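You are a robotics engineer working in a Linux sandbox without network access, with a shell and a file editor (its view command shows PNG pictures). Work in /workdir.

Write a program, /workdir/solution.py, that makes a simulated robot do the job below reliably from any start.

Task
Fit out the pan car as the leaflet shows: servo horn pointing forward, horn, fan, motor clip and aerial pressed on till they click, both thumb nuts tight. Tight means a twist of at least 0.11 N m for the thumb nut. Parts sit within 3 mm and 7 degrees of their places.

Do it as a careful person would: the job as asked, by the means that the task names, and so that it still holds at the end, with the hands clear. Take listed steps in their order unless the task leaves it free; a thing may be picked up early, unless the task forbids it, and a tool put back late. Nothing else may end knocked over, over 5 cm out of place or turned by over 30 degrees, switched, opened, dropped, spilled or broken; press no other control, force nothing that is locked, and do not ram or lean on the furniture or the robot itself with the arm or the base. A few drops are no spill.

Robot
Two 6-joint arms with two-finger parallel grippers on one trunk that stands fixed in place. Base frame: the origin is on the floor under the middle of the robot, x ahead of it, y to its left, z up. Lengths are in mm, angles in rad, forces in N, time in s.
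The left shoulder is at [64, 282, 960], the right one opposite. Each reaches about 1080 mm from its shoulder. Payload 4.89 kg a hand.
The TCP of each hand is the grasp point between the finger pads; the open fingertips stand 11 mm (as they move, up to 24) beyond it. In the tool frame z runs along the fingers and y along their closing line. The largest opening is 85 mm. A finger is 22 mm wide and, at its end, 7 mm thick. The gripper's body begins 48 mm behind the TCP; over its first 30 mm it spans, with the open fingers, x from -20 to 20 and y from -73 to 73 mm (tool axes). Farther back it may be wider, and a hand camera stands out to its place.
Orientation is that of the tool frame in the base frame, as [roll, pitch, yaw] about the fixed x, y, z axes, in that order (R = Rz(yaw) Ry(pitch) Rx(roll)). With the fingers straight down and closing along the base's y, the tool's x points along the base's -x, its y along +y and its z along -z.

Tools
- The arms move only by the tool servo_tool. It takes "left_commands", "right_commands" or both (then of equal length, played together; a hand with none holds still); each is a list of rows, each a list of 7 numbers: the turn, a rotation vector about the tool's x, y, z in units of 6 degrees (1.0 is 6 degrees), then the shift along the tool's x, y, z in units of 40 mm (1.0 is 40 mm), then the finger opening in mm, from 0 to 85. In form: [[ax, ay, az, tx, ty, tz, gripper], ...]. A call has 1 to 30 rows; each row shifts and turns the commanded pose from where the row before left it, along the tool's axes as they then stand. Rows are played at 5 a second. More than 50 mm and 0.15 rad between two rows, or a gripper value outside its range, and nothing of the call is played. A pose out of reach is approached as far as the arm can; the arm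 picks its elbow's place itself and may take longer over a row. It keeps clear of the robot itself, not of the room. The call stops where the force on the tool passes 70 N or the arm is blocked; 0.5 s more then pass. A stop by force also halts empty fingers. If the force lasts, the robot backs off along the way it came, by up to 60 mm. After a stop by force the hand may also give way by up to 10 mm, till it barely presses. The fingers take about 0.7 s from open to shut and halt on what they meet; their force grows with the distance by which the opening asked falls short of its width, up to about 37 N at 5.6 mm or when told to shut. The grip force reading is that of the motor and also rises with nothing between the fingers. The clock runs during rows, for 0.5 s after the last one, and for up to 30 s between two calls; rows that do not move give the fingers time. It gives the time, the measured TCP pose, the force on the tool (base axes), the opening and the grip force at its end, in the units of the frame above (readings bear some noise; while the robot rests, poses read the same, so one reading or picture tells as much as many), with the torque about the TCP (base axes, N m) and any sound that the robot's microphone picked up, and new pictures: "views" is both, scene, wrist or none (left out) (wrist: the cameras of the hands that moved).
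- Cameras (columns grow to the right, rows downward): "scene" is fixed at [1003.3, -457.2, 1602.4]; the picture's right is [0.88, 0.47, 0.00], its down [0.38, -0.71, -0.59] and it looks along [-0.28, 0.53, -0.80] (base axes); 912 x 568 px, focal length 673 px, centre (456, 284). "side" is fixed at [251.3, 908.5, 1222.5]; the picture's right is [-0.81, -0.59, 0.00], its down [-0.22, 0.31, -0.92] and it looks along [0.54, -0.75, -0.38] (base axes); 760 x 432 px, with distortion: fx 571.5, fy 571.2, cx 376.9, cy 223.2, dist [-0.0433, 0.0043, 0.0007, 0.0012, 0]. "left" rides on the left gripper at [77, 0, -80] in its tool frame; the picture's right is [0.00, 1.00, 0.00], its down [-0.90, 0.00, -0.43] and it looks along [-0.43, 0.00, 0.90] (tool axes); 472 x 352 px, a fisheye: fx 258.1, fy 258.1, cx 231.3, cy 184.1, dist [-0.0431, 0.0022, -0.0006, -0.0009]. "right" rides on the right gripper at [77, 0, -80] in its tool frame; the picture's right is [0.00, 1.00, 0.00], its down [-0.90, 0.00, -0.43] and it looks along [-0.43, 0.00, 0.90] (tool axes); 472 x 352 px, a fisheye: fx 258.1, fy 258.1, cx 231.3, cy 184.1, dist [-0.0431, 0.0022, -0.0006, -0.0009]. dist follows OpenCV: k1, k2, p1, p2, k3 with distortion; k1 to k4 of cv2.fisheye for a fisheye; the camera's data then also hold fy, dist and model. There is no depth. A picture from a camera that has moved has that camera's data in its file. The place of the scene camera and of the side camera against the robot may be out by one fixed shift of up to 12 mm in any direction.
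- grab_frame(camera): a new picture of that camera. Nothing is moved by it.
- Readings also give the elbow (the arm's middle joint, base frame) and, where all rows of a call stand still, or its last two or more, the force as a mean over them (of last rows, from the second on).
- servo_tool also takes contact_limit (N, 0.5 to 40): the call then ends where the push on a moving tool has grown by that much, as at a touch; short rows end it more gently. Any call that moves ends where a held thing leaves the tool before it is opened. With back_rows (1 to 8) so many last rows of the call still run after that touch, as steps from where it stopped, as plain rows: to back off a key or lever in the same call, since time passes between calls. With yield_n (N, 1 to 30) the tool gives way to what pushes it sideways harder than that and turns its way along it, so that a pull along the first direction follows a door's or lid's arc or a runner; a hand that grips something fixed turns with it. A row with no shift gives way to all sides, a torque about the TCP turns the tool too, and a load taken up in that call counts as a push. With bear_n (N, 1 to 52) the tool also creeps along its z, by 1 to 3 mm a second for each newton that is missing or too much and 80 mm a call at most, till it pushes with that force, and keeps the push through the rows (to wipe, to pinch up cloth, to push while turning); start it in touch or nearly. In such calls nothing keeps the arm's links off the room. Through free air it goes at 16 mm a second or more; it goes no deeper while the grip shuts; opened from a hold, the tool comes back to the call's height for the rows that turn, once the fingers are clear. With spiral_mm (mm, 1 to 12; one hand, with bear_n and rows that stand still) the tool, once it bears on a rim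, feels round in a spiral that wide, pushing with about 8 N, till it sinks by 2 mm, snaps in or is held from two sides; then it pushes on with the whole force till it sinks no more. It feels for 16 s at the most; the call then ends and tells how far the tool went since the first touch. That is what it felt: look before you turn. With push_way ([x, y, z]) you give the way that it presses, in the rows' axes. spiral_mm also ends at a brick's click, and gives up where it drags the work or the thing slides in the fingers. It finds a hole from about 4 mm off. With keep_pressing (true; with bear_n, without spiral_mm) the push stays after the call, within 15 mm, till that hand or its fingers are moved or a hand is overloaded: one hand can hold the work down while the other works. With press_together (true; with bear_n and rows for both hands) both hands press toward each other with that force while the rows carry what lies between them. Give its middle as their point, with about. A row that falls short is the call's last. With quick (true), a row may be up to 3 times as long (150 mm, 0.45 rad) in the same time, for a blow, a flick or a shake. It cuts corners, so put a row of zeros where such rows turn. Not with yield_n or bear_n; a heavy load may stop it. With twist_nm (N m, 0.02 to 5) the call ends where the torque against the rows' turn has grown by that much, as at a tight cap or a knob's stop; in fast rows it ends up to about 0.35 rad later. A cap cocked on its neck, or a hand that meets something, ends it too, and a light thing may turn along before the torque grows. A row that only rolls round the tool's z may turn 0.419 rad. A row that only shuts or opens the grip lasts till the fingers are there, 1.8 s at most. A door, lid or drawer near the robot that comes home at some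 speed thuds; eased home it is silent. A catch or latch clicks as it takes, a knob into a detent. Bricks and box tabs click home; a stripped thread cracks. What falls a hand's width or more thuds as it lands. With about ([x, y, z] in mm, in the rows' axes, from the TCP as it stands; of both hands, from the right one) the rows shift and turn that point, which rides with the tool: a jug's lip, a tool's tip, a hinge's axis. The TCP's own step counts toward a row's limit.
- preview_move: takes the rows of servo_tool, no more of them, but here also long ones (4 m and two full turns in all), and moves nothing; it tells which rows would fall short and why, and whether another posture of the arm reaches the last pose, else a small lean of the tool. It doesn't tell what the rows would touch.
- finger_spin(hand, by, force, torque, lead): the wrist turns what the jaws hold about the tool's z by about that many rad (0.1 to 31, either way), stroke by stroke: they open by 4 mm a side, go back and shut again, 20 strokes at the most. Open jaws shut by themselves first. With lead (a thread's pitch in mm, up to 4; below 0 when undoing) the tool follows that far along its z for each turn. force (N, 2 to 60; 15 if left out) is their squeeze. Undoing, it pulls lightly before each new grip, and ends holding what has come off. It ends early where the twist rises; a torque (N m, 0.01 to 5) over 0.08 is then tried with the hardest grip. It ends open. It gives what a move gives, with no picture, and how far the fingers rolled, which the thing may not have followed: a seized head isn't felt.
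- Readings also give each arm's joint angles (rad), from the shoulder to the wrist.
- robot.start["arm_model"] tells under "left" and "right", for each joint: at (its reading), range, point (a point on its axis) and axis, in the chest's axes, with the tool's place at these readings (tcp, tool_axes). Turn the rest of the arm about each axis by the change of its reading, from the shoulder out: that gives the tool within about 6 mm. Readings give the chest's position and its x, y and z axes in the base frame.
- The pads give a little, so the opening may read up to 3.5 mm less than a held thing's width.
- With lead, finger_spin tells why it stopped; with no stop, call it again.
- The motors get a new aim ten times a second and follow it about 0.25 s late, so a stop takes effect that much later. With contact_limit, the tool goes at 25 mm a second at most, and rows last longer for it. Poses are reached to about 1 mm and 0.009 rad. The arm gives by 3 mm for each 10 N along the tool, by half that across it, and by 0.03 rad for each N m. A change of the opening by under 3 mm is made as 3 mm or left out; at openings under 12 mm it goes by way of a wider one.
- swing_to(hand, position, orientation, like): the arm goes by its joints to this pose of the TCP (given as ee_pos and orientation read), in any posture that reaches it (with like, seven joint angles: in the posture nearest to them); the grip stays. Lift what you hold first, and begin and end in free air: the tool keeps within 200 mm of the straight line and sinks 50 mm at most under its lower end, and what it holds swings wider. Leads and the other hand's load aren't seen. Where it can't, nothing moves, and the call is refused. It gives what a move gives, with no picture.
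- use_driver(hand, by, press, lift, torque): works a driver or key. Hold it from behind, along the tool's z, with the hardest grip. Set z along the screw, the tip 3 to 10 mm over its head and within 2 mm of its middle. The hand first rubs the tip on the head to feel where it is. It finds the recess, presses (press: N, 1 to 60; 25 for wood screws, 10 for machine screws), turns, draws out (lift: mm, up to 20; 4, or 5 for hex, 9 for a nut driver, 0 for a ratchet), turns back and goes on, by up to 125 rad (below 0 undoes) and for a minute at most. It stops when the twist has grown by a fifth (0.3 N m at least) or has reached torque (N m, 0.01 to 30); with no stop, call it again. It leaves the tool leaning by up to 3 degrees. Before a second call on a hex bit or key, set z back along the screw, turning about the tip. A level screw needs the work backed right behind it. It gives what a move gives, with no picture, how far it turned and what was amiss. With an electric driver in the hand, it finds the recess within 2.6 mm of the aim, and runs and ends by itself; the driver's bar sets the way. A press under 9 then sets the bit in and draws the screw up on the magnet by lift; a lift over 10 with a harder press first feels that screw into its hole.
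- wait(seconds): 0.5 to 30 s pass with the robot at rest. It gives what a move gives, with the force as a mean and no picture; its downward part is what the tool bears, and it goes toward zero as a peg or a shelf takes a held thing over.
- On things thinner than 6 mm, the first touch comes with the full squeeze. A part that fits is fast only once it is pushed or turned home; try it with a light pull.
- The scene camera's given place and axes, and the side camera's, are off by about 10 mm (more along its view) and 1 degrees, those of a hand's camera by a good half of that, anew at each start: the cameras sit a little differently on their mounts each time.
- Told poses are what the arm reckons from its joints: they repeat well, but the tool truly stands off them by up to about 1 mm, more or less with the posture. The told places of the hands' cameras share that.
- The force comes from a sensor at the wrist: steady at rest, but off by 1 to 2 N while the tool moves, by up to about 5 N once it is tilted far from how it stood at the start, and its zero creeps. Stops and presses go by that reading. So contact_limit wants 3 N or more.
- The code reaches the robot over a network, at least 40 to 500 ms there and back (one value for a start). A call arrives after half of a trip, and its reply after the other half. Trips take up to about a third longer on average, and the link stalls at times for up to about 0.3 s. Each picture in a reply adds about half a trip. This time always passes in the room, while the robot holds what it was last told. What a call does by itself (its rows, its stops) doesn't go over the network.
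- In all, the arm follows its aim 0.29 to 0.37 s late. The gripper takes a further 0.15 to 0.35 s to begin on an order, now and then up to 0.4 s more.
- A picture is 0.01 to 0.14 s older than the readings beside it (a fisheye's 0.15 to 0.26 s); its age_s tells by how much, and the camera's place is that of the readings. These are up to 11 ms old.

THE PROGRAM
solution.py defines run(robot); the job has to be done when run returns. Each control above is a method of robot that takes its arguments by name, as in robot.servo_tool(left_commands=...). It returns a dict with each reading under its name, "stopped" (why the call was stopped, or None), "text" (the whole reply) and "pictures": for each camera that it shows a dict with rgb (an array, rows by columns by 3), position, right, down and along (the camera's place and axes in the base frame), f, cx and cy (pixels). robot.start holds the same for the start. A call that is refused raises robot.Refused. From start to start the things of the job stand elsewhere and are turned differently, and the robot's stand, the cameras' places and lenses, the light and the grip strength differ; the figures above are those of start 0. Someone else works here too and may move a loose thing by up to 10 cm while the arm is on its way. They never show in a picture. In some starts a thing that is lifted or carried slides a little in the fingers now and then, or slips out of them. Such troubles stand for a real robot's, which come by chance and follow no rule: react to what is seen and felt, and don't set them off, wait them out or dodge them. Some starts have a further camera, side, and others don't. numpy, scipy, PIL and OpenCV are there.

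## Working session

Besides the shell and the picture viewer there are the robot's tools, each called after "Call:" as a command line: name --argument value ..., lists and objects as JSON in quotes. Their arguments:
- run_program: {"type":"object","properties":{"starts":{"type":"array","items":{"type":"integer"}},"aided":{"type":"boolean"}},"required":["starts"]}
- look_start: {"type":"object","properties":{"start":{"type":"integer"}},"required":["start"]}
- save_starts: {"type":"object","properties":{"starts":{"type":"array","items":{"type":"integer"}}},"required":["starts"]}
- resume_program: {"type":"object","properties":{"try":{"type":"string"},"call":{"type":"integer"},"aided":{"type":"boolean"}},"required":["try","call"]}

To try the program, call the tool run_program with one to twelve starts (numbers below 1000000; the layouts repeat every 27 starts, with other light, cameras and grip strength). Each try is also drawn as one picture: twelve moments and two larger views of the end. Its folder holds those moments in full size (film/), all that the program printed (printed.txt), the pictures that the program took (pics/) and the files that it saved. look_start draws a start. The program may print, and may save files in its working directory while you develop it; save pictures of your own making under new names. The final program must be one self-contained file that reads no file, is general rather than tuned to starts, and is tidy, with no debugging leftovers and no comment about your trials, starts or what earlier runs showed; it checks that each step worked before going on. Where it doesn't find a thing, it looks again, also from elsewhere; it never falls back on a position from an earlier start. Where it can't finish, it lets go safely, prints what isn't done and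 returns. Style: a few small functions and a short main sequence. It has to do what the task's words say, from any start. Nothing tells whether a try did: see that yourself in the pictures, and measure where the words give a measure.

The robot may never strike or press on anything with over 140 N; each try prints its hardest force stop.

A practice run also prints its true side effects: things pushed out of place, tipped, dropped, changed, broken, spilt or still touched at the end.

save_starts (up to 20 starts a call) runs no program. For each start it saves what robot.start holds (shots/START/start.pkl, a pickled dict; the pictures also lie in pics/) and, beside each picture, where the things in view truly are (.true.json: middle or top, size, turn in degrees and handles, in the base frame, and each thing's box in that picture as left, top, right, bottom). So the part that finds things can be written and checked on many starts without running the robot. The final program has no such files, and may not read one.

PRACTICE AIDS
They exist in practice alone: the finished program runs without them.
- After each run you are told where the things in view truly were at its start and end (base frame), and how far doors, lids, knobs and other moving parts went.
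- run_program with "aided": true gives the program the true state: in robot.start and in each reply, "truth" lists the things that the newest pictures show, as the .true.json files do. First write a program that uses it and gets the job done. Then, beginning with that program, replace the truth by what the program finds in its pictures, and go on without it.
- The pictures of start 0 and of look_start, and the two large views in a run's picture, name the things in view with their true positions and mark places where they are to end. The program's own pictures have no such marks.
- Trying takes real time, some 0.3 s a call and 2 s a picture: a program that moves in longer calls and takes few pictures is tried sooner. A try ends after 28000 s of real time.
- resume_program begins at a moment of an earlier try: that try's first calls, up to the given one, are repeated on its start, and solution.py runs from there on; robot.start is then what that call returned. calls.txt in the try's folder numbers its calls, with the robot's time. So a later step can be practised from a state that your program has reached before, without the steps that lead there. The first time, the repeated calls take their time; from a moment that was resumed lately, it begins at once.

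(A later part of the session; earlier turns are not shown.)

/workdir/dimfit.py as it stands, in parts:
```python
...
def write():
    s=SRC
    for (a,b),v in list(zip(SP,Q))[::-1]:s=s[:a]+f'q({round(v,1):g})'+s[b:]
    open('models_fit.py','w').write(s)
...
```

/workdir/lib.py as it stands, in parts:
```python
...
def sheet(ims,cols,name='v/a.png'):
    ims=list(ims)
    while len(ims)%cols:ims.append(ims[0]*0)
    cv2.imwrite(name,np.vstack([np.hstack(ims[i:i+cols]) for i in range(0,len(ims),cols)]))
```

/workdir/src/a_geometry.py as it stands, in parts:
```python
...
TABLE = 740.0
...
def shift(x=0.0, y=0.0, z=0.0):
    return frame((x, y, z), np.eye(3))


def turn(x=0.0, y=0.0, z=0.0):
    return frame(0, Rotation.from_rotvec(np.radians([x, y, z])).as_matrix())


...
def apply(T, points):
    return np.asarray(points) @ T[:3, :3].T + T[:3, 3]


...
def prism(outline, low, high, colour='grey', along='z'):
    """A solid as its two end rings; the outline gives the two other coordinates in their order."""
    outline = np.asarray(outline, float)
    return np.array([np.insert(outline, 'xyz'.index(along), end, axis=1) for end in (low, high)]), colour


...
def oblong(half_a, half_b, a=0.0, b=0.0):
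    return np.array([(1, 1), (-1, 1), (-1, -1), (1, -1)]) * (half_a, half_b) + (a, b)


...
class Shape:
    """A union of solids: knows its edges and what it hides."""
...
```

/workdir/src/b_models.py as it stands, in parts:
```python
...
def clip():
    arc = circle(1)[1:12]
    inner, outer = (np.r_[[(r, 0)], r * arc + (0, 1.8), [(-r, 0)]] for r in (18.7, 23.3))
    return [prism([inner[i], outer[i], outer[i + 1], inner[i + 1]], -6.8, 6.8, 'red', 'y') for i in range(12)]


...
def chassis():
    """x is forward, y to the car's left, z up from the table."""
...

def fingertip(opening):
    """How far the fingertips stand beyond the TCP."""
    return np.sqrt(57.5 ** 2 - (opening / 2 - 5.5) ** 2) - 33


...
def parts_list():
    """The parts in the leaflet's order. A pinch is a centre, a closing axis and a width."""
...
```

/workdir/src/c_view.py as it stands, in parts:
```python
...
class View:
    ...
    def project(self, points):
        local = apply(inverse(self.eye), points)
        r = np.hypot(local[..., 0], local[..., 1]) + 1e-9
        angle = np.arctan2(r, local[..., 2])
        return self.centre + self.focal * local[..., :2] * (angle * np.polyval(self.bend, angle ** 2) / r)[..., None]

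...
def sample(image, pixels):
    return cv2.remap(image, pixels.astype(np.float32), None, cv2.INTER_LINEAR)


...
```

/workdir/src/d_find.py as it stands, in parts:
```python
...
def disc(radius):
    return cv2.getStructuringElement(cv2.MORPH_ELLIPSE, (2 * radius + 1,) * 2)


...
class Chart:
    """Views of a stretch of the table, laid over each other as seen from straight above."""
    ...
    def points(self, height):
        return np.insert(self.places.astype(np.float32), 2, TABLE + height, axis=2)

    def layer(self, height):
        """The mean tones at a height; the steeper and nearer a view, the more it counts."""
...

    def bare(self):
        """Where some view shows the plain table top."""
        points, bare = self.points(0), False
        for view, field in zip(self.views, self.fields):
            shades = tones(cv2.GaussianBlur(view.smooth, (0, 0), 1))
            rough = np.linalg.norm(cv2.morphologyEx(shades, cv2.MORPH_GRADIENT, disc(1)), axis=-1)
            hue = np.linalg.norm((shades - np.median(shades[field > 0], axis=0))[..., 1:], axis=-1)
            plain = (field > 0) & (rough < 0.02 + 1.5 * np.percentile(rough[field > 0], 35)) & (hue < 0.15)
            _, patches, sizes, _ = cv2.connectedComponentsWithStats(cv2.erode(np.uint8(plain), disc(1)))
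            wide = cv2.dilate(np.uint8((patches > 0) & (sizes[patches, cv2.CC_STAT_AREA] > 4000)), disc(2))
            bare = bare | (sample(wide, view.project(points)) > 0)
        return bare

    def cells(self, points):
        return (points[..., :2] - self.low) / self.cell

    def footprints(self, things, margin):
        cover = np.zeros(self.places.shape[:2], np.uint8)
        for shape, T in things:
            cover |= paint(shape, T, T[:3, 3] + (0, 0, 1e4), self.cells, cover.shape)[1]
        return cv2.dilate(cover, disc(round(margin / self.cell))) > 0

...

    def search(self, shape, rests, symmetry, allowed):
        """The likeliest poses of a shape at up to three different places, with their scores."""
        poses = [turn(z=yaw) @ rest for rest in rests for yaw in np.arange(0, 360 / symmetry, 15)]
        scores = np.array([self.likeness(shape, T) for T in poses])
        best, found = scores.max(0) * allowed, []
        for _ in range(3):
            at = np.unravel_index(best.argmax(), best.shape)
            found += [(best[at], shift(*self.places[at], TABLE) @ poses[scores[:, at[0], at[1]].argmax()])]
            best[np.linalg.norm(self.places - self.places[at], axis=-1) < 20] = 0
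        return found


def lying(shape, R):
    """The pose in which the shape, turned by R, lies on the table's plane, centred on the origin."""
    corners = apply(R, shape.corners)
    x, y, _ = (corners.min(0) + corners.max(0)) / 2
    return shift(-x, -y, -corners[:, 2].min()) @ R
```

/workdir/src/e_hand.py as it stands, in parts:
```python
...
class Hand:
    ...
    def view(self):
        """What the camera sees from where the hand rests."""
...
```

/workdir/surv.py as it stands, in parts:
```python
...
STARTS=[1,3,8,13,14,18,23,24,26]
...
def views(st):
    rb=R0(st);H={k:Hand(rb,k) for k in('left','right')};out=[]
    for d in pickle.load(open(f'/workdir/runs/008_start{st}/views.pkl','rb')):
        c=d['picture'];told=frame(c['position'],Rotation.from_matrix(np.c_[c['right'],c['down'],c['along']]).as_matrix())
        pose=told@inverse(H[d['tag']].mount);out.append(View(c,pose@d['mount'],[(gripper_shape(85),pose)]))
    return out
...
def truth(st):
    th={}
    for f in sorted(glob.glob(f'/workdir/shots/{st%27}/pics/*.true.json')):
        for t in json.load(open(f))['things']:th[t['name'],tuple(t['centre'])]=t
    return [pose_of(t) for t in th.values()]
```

```bash
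cd /workdir && cat build.sh lib.py surv.py m_survey.py t8.py tab.py && ls runs runs/008_start0 shots/0 && python3 tab.py | head -80
```

```text
#!/bin/sh
# dev build: all modules + optional extra main
cat /workdir/src/[a-z]_*.py $1 > /workdir/solution.py
import glob,pickle,json,time,sys
exec(compile(''.join(open(f).read() for f in sorted(glob.glob('/workdir/src/[a-z]_*.py'))),'src','exec'))
np.set_printoptions(suppress=True,linewidth=200,precision=2)
def overlay(v,items,c,half,n=360,gam=0.7):
    c=np.asarray(c,float);d=c-v.eye[:3,3];L=np.linalg.norm(d);d/=L
    r=unit(v.eye[:3,0]-d*(d@v.eye[:3,0]));dn=np.cross(d,r);a=np.linspace(-half,half,n)
    qq=v.project(c+a[None,:,None]*r+a[:,None,None]*dn).astype(np.float32)
    im=cv2.remap(v.rgb[:,:,::-1],qq,None,cv2.INTER_CUBIC);im=(np.clip(im/230.,0,1)**gam*255).astype(np.uint8)
    for k,(sh,T) in enumerate(items):
        try:e=Edges(v,sh,T,[o for j,o in enumerate(items) if j!=k])
        except Trouble:continue
        D=apply(T,e.points)-v.eye[:3,3];D=D[D@d>1];D=D*(L/(D@d))[:,None]
        for x,y in zip(D@r,D@dn):
            if max(abs(x),abs(y))<half:cv2.circle(im,(int(round((x+half)/2/half*(n-1)*16)),int(round((y+half)/2/half*(n-1)*16))),12,[(0,255,0),(0,255,255),(255,0,255)][k%3],-1,cv2.LINE_AA,4)
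    return im
def sheet(ims,cols,name='v/a.png'):
    ims=list(ims)
    while len(ims)%cols:ims.append(ims[0]*0)
    cv2.imwrite(name,np.vstack([np.hstack(ims[i:i+cols]) for i in range(0,len(ims),cols)]))
from lib import *
STARTS=[1,3,8,13,14,18,23,24,26]
class R0:
    def __init__(s,st):s.start=pickle.load(open(f'/workdir/shots/{st%27}/start.pkl','rb'))
def views(st):
    rb=R0(st);H={k:Hand(rb,k) for k in('left','right')};out=[]
    for d in pickle.load(open(f'/workdir/runs/008_start{st}/views.pkl','rb')):
        c=d['picture'];told=frame(c['position'],Rotation.from_matrix(np.c_[c['right'],c['down'],c['along']]).as_matrix())
        pose=told@inverse(H[d['tag']].mount);out.append(View(c,pose@d['mount'],[(gripper_shape(85),pose)]))
    return out
NAMES={'lap transponder':'transponder','steering servo':'servo','servo horn':'horn','speed controller':'speed controller','radio receiver':'receiver','cooling fan':'fan','brushless motor':'motor','motor clip':'motor clip','short race battery':'battery','battery strap':'strap','thumb nut':'nut','foam bumper':'foam bumper','bumper brace':'brace','aerial mast':'aerial','pan car chassis':'car'}
def pose_of(t):
    n=NAMES[t['name']];T=shift(t['centre'][0],t['centre'][1],t['foot_top_z'][0])@turn(z=t['yaw'])
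    return n,T@{'horn':turn(z=180)@shift(-8.5),'motor':turn(z=180)@shift(0,6.6),'motor clip':shift(0,12.5,6.8)@turn(x=90),'foam bumper':turn(z=180)@shift(1),'car':turn(z=180),'servo':turn(z=180)}.get(n,np.eye(4))
def truth(st):
    th={}
    for f in sorted(glob.glob(f'/workdir/shots/{st%27}/pics/*.true.json')):
        for t in json.load(open(f))['things']:th[t['name'],tuple(t['centre'])]=t
    return [pose_of(t) for t in th.values()]

def run(robot):
    H=[Hand(robot,'left'),Hand(robot,'right')]
    for h,ys in zip(H[::-1],((-260,-60),(120,320,520,700))):
        if h.side=='right':H[0].move(shift(600,420,1000)@DOWN)
        V=[]
        for T in [shift(760,y,950)@turn(y=5)@DOWN for y in ys]+[shift(930,y,930)@turn(y=-15)@DOWN for y in ys[::-1]]:
            h.move(T,look=True);V.append(h.view())
        h.calibrate(V)
        for v in V:
            v.eye=v.blockers[0][1]@h.mount;DEV.keep(h.side,v,mount=h.mount)
        h.move(shift(560,520*h.sign,1000)@DOWN)
    DEV.dump()
from surv import *
P=parts_list();CAR=Shape(chassis(),2.5)
for st in STARTS[int(sys.argv[1])::2]:
    t=time.time();V=views(st);C=Chart(V,(590,-420),(1200,800),2);TR=truth(st);out=[]
    C4=Chart(V,(590,-420),(1200,800),4)
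    f=C4.search(CAR,[lying(CAR,np.eye(4))],1,1);T=[T for n,T in TR if n=='car'][0]
    out.append('car %.2f/%.2f %d,%d'%(f[0][0],f[1][0],*gap(f[0][1],T)))
    ok=~C.footprints([(CAR,T)],0)
    for p in P:
        if p.name.startswith('right'):continue
        f=C.search(p.shape,[lying(p.shape,turn(x=90*(p.name=='motor clip')))],p.symmetry,ok)
        tw=[W for n,T in TR if p.name.endswith(n) for W in (p.twins(T) if p.name!='motor clip' else [T])]
        g=[min((gap(W,T) for W in tw),key=lambda g:round(g[0])*1000+g[1]) for s,T in f]
        out.append(p.name.split()[-1][:5]+' '+'/'.join('%d%s'%(100*s,'*' if d<12 else '') for (s,T),(d,a) in zip(f,g))+' %d,%d'%g[0])
    print(st,'%.0fs'%(time.time()-t),' | '.join(out),flush=True)
import json,glob,pickle,numpy as np
T={}
for s in range(27):
    th={}
    for f in sorted(glob.glob(f'shots/{s}/pics/*.true.json')):
        for t in json.load(open(f))['things']:
            key=(t['name'],tuple(t['centre']))
            th[key]=t
    T[s]=list(th.values())
names=sorted({t['name'] for s in T for t in T[s]})
print(names)
for n in names:
    print(n, {tuple(t['size']) for s in T for t in T[s] if t['name']==n}, {t['tilt'] for s in T for t in T[s] if t['name']==n})
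    print('   ',' '.join(f"{s}:({t['centre'][0]:.0f},{t['centre'][1]:.0f},{t['centre'][2]:.0f},{t['yaw']:.0f})" for s in T for t in T[s] if t['name']==n))
for s in range(27):
    d=pickle.load(open(f'shots/{s}/start.pkl','rb'))
    print(s,len(T[s]),d['left_ee_pos'],d['right_ee_pos'],d['pictures']['scene']['position'],round(d['pictures']['scene']['f']),list(d['pictures']), d['pictures']['left']['f'],d['pictures']['left']['rgb'].shape)
runs:
002_start1
004_start0
005_start0
006_start0
007_start22
008_start1
008_start13
008_start14
008_start18
008_start23
008_start24
008_start26
008_start3
008_start8

shots/0:
pics
start.pklls: cannot access 'runs/008_start0': No such file or directory
```

View /workdir/start0/pics/000_scene.png

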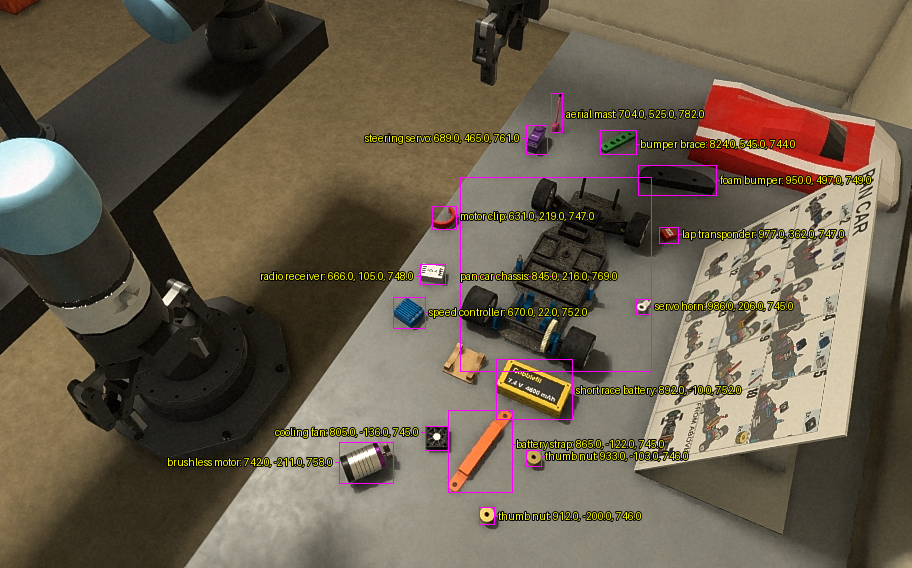

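```bash
cd /workdir && export OMP_NUM_THREADS=1 && cat > t10.py <<'EOF'
from surv import *
P={p.name:p for p in parts_list()};CAR=Shape(chassis(),2.5)
ims=[]
for st in [1,3,8,14,23,26]:
    V=views(st);C=Chart(V,(560,-460),(1240,860),4);TR=truth(st)
    th=[(CAR if n=='car' else P.get(n,P['left thumb nut']).shape,T) for n,T in TR]
    L=C.layer(10);im=np.clip(np.exp(L[...,:1]/0.75+np.dstack([-L[...,2]/1.35,-L[...,1]/1.8+L[...,2]/2.7,L[...,1]/1.8+L[...,2]/2.7]))*145-25,0,255).astype(np.uint8)
    b=C.bare();fp=C.footprints(th,10)
    blocked=cv2.morphologyEx(np.uint8(~(b|fp)),cv2.MORPH_OPEN,disc(2));blocked=cv2.morphologyEx(blocked,cv2.MORPH_CLOSE,disc(7))
    o=im.copy();o[~b]=o[~b]*0.6+np.array([100,0,0])*0.4;o[blocked>0]=o[blocked>0]*0.6+np.array([0,0,255])*0.4
    ims.append(cv2.resize(np.hstack([im,o])[::-1],None,fx=1.5,fy=1.5))
sheet(ims,3)
EOF
time python3 t10.py
```

```text
real	0m5.366s
user	0m4.996s
sys	0m0.283s
```

View /workdir/v/a.png

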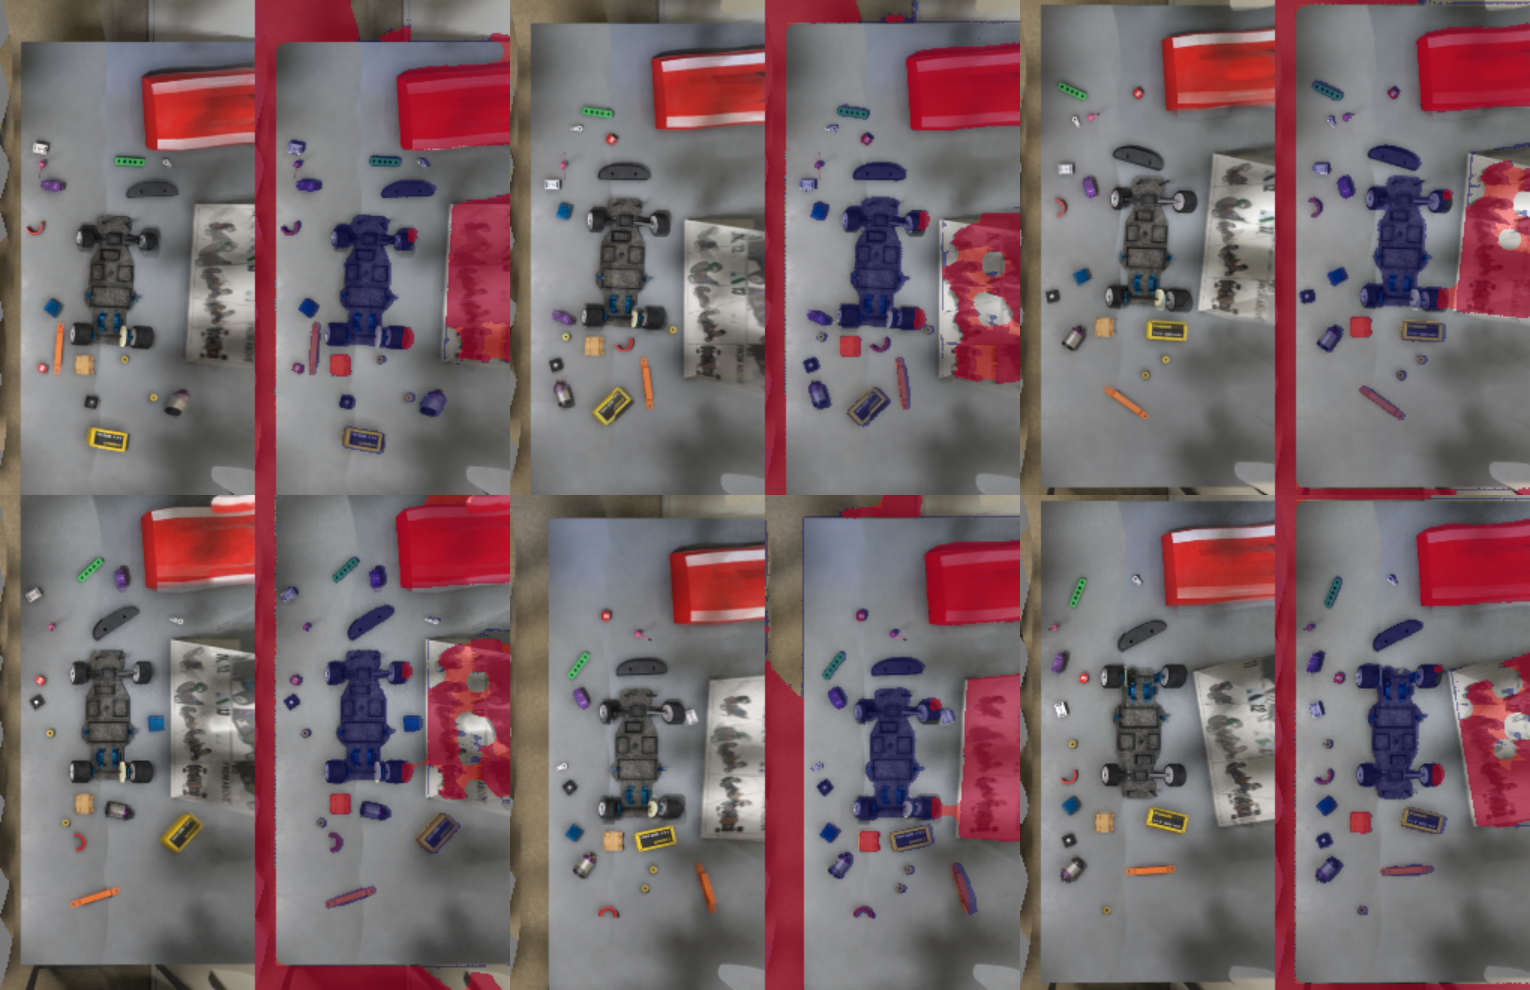

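```bash
cd /workdir && export OMP_NUM_THREADS=1 && python3 - <<'EOF'
import re
s=open('src/d_find.py').read()
old=s[s.index("            wide = cv2.dilate(np.uint8((patches > 0)"):s.index("        return bare\n")]
new='''            pixels = view.project(points)
            near = cv2.remap(np.float32(patches), pixels[points[..., 0] < 960][None, ::7].astype(np.float32), None, cv2.INTER_NEAREST)
            table = np.isin(patches, near[near > 0]) & (sizes[patches, cv2.CC_STAT_AREA] > 3000)
            bare = bare | (sample(cv2.dilate(np.uint8(table), disc(2)), pixels) > 0)
'''
s=s.replace(old,new)
open('src/d_find.py','w').write(s)
EOF
sed -i 's/fp=C.footprints(th,10)/fp=C.footprints(th,12)|C.footprints([t for t in th if t[0] is CAR],28)/; s/;blocked=cv2.morphologyEx(blocked,cv2.MORPH_CLOSE,disc(7))//; s/MORPH_OPEN,disc(2)/MORPH_OPEN,disc(3)/; s/\[1,3,8,14,23,26\]/[3,8,13,14,18,24]/' t10.py && time python3 t10.py
```

```text
real	0m5.955s
user	0m5.700s
sys	0m0.228s
```

View /workdir/v/a.png

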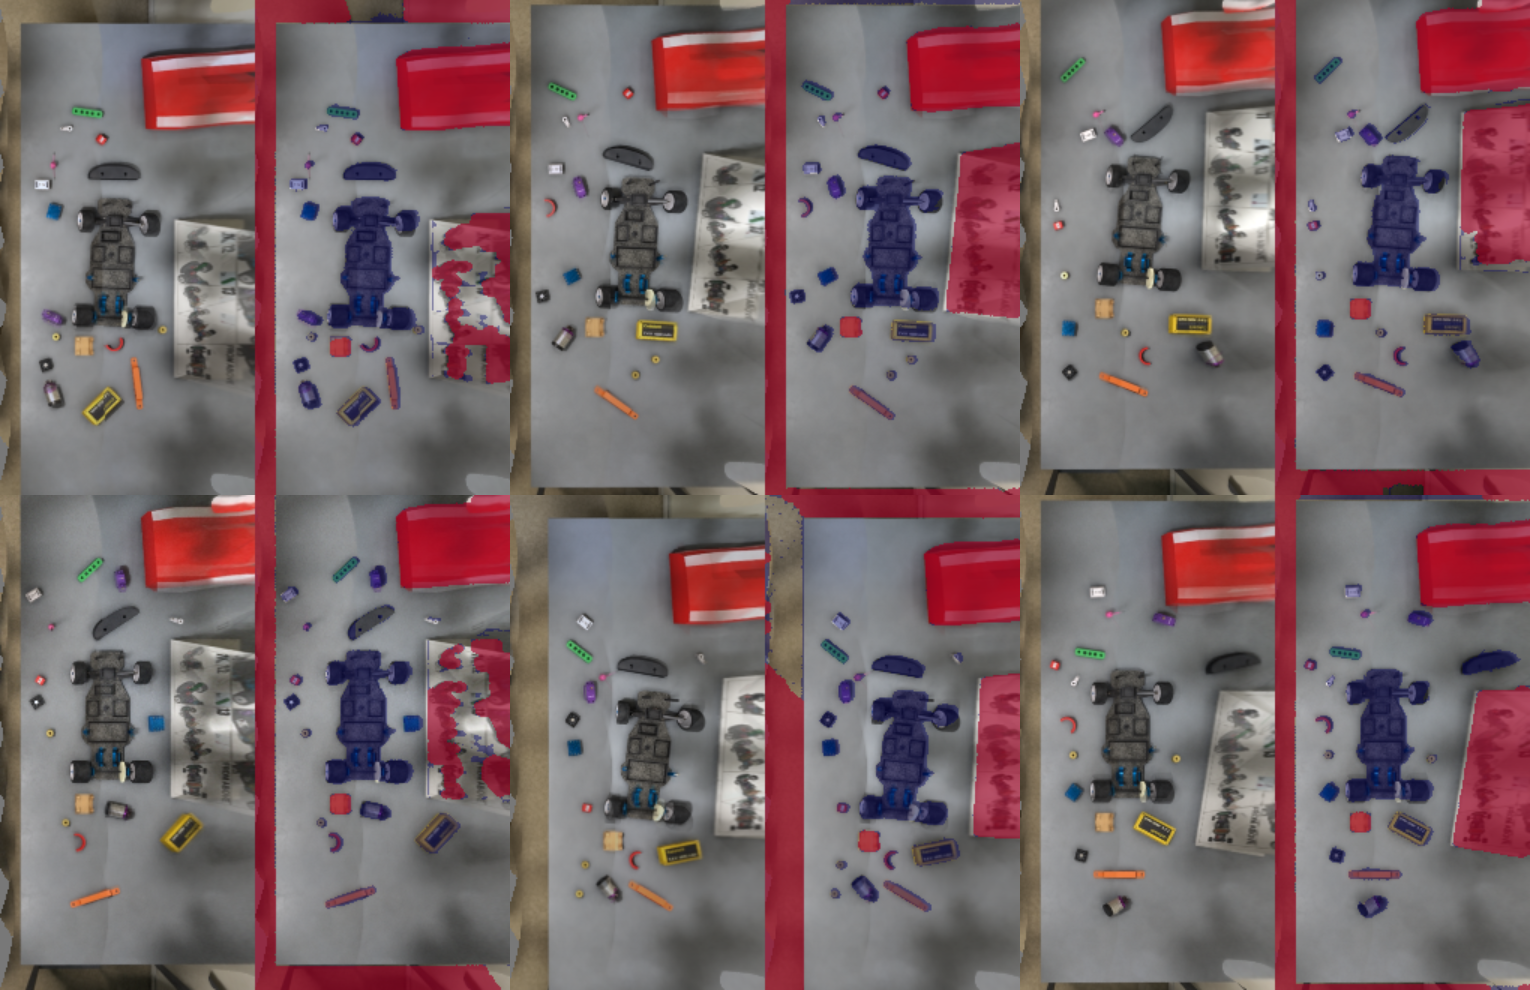

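```bash
cd /workdir && export OMP_NUM_THREADS=1 && cat > t11.py <<'EOF'
from surv import *
V=views(24)
ims=[cv2.resize(V[i].rgb[:,:,::-1],None,fx=1.5,fy=1.5,interpolation=cv2.INTER_CUBIC) for i in (6,7,8,9)]
sheet(ims,2)
for i in (6,7,8,9):print(V[i].eye[:3,3])
EOF
python3 t11.py; cat shots/0/pics/000_scene.true.json | head -c 600
```

```text
[ 682.71  518.69 1038.59]
[ 681.7   698.35 1037.75]
[826.62 697.83 986.82]
[826.72 517.23 986.68]
{"time_s": 0.0, "things": [{"name": "pan car chassis", "centre": [845.0, 216.0, 769.0], "size": [347.0, 196.0, 58.0], "yaw": -90.0, "tilt": 0, "foot_top_z": [740.0, 798.0], "box": [460, 177, 651, 371]}, {"name": "steering servo", "centre": [689.0, 465.0, 761.0], "size": [20.0, 54.0, 43.0], "yaw": 0.0, "tilt": 0, "foot_top_z": [740.0, 783.0], "box": [526, 125, 547, 154]}, {"name": "radio receiver", "centre": [666.0, 105.0, 748.0], "size": [36.0, 24.0, 16.0], "yaw": 16.0, "tilt": 0, "foot_top_z": [740.0, 756.0], "box": [420, 264, 445, 284]}, {"name": "speed controller", "centre": [670.0, 22.0, 7
```

View /workdir/v/a.png

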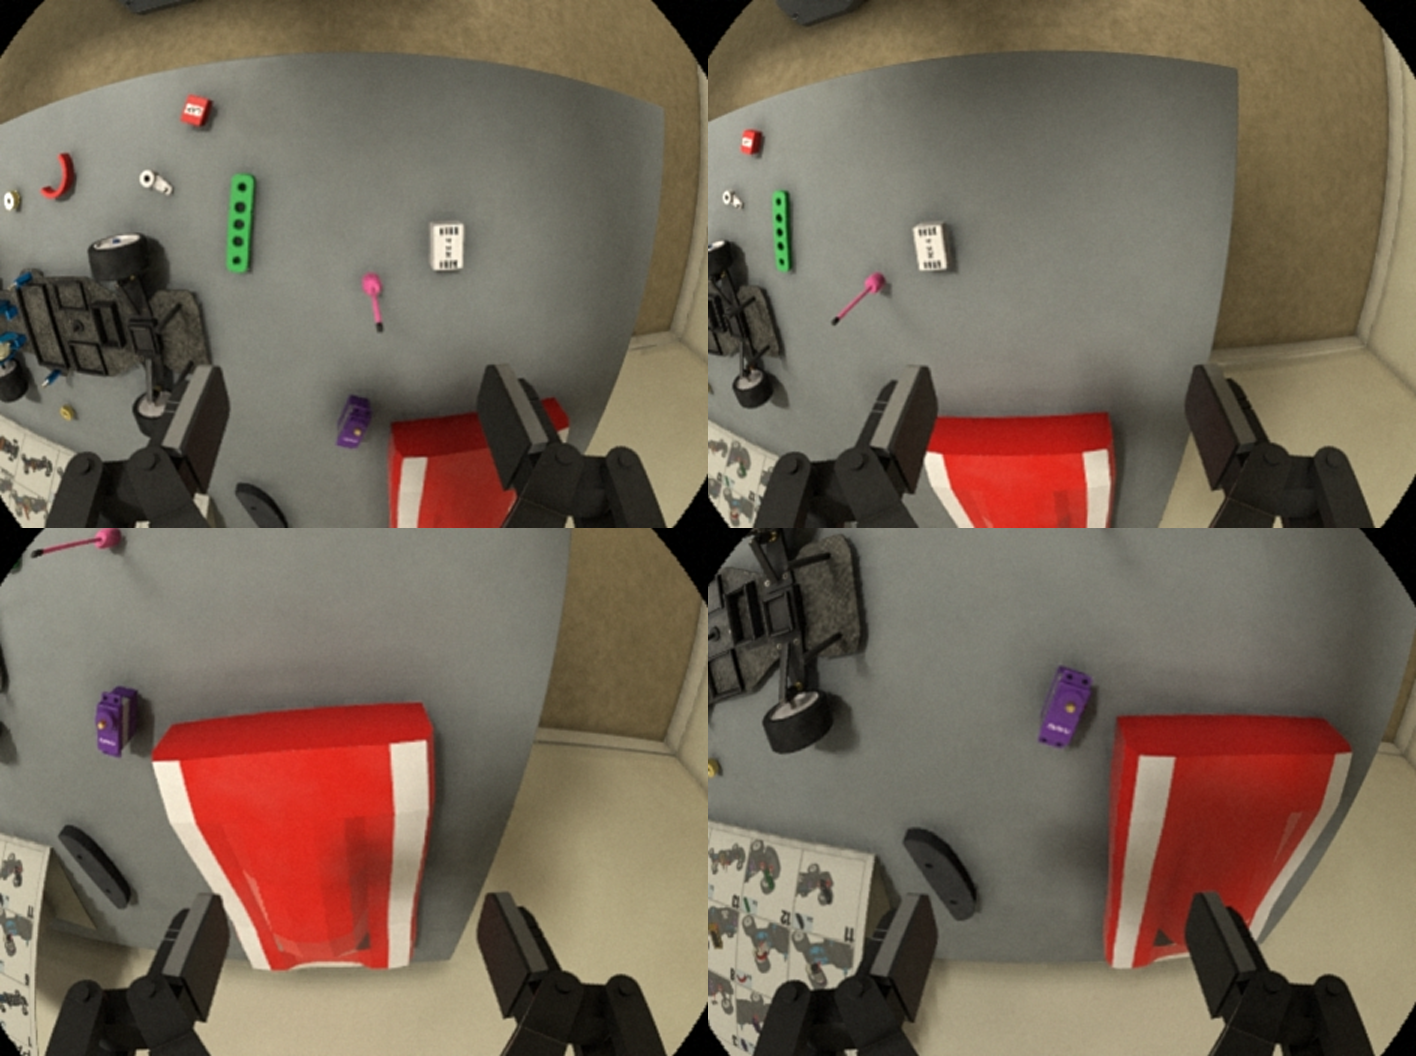

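View /workdir/shots/0/pics/000_side.png

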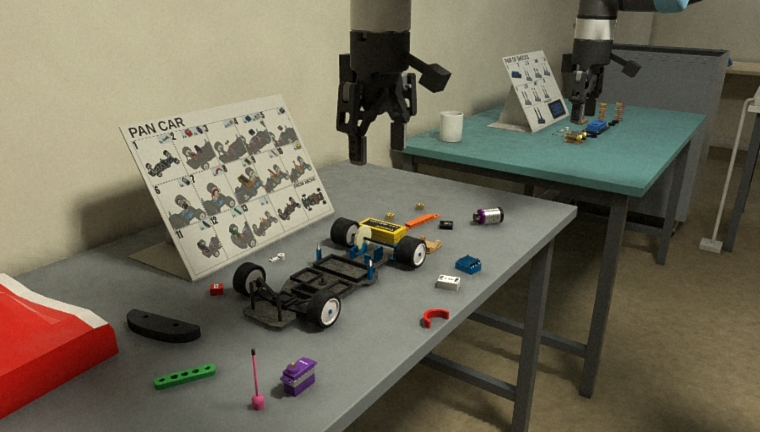

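```bash
cd /workdir && export OMP_NUM_THREADS=1 && python3 - <<'EOF'
s=open('src/d_find.py').read()
a=s.index("    def bare(self):");b=s.index("    def cells(self")
s=s[:a]+s[b:]
s=s.replace("""    def search(self, shape, rests, symmetry, allowed):
        \"\"\"The likeliest poses of a shape at up to three different places, with their scores.\"\"\"
        poses = [turn(z=yaw) @ rest for rest in rests for yaw in np.arange(0, 360 / symmetry, 15)]
""","""    def search(self, shape, rests, yaws, allowed=1):
        \"\"\"The likeliest poses of a shape at three different places, with their scores.\"\"\"
        poses = [turn(z=yaw) @ rest for rest in rests for yaw in yaws]
""")
open('src/d_find.py','w').write(s)
s=open('src/b_models.py').read()
s=s.replace('''def fingertip(opening):''','''def leaflet():
    return [prism(oblong(6, 210, 12 * i), 0, 20 * i + 20, 'grey' if i else 'white') for i in range(13)]


def shell():
    return [prism(oblong(210, 98), 0, 72, 'red'), prism(oblong(130, 55), 72, 110, 'red')]


def wooden_rest():
    return [prism(oblong(26, 26), 0, 22, 'wood')]


def fingertip(opening):''')
open('src/b_models.py','w').write(s)
EOF
cat > t10.py <<'EOF'
from surv import *
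CAR=Shape(chassis(),2.5)
ims=[]
for st in STARTS:
    t=time.time()
    V=views(st);C=Chart(V,(590,-420),(1240,860),4);TR=truth(st)
    L=C.layer(10);im=np.clip(np.exp(L[...,:1]/0.75+np.dstack([-L[...,2]/1.35,-L[...,1]/1.8+L[...,2]/2.7,L[...,1]/1.8+L[...,2]/2.7]))*145-25,0,255).astype(np.uint8)
    im=cv2.resize(im,None,fx=2,fy=2);out=[]
    for sh,yaws in((Shape(leaflet(),0),range(-24,25,3)),(Shape(shell(),0),range(-24,25,3)),(Shape(wooden_rest(),0),range(0,90,15))):
        f=C.search(sh,[np.eye(4)],yaws);out.append('%.2f/%.2f'%(f[0][0],f[1][0]))
        for r,c in sh.solids[:1]:cv2.polylines(im,[np.int32(C.cells(apply(f[0][1],r[0]))*2)],True,(0,255,0))
    ims.append(im[::-1]);print(st,out,time.time()-t)
sheet(ims,5)
EOF
time python3 t10.py
```

```text
1 ['0.33/0.33', '0.62/0.60', '0.84/0.52'] 1.7044422626495361
3 ['0.31/0.30', '0.55/0.53', '0.84/0.53'] 1.7522871494293213
8 ['0.30/0.29', '0.64/0.62', '0.85/0.55'] 1.6283059120178223
13 ['0.33/0.32', '0.68/0.64', '0.84/0.55'] 1.5465855598449707
14 ['0.26/0.25', '0.69/0.65', '0.83/0.50'] 1.4525279998779297
18 ['0.37/0.36', '0.55/0.53', '0.80/0.46'] 1.3769035339355469
23 ['0.34/0.32', '0.55/0.54', '0.82/0.43'] 1.4563534259796143
24 ['0.31/0.30', '0.64/0.60', '0.83/0.53'] 1.5744667053222656
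26 ['0.28/0.28', '0.64/0.62', '0.82/0.54'] 1.4391531944274902
real	0m14.408s
user	0m14.242s
sys	0m0.235s
```

View /workdir/v/a.png

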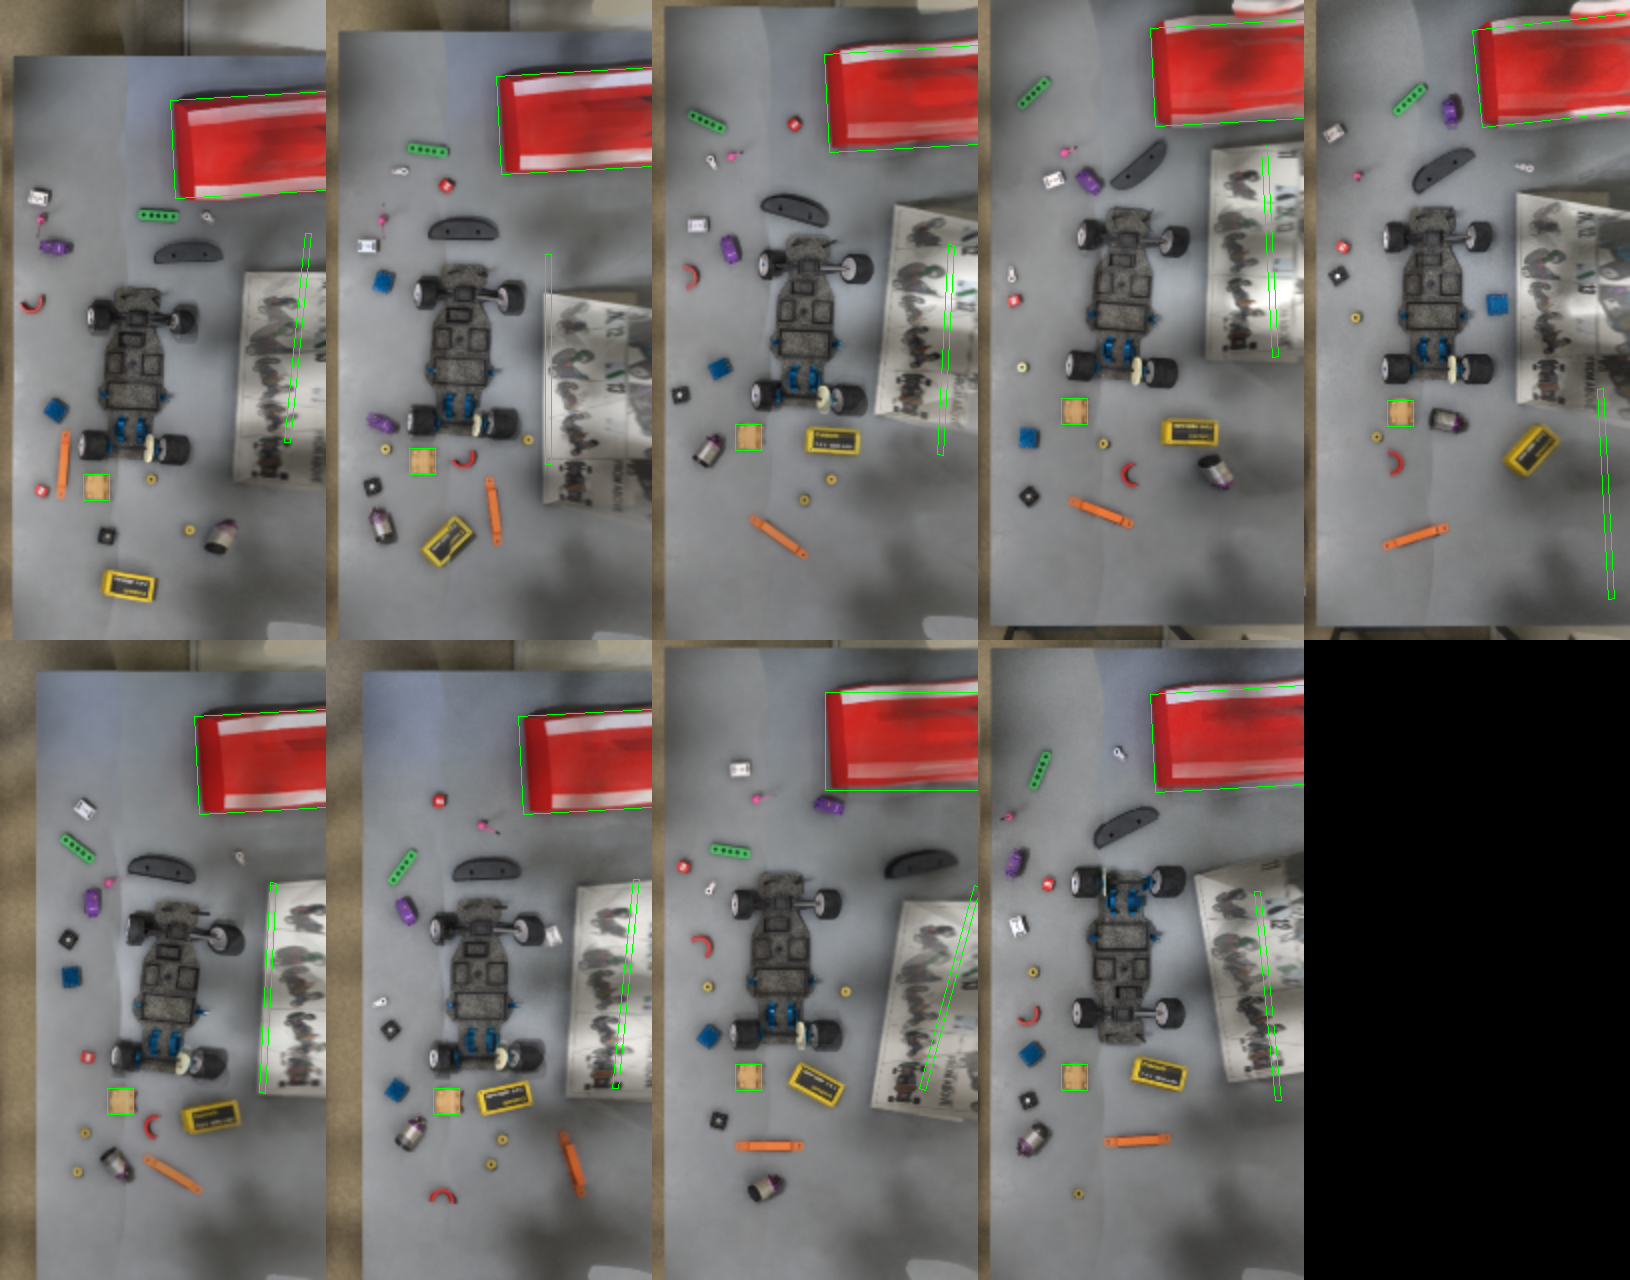

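```bash
cd /workdir && export OMP_NUM_THREADS=1 && python3 - <<'EOF'
s=open('src/d_find.py').read()
s=s.replace('''

def lying(shape, R):''','''
    def bright_edge(self, length, yaws):
        """The pose of the likeliest straight edge with plain table before it and something brighter behind."""
        rise = np.gradient(self.layer(0)[..., 0], axis=1)
        edge = np.tanh(30 * rise) - np.roll(cv2.blur(np.tanh(30 * abs(rise)), (9, 1)), 7, axis=1)
        half, scores = int(length / 2 / self.cell), []
        for yaw in yaws:
            ends = np.int32(np.round(apply(shift(half, half) @ turn(z=yaw), [(0, -half, 0), (0, half, 0)])[:, :2]))
            line = cv2.line(np.zeros((2 * half + 1,) * 2, np.float32), *map(tuple, ends.tolist()), 1)
            scores.append(cv2.filter2D(edge, -1, line, borderType=cv2.BORDER_CONSTANT) * (self.places[..., 0] > 950))
        best, *at = np.unravel_index(np.argmax(scores), np.shape(scores))
        return shift(*self.places[tuple(at)], TABLE) @ turn(z=yaws[best])


def lying(shape, R):''')
open('src/d_find.py','w').write(s)
s=open('src/b_models.py').read()
s=s.replace("prism(oblong(6, 210, 12 * i), 0, 20 * i + 20, 'grey' if i else 'white') for i in range(13)","prism(oblong(6, 215, 12 * i + 4), 0, 20 * i + 20) for i in range(13)")
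open('src/b_models.py','w').write(s)
s=open('t10.py').read()
s=s.replace("f=C.search(sh,[np.eye(4)],yaws);out.append('%.2f/%.2f'%(f[0][0],f[1][0]))","f=[(0,C.bright_edge(420,range(-24,25)))]").replace(",(Shape(shell(),0),range(-24,25,3)),(Shape(wooden_rest(),0),range(0,90,15)))",",)").replace("im=cv2.resize(im,None,fx=2,fy=2)","im=cv2.resize(im,None,fx=1,fy=1)").replace("r[0]))*2","r[0]))*1").replace("sheet(ims,5)","sheet(ims,9)")
open('t10.py','w').write(s)
EOF
time python3 t10.py
```

```text
1 [] 0.8703205585479736
3 [] 0.8719334602355957
8 [] 0.8043909072875977
13 [] 0.8542203903198242
14 [] 0.8633954524993896
18 [] 0.8184630870819092
23 [] 0.8083767890930176
24 [] 0.7957367897033691
26 [] 0.8975207805633545
real	0m8.148s
user	0m7.931s
sys	0m0.188s
```

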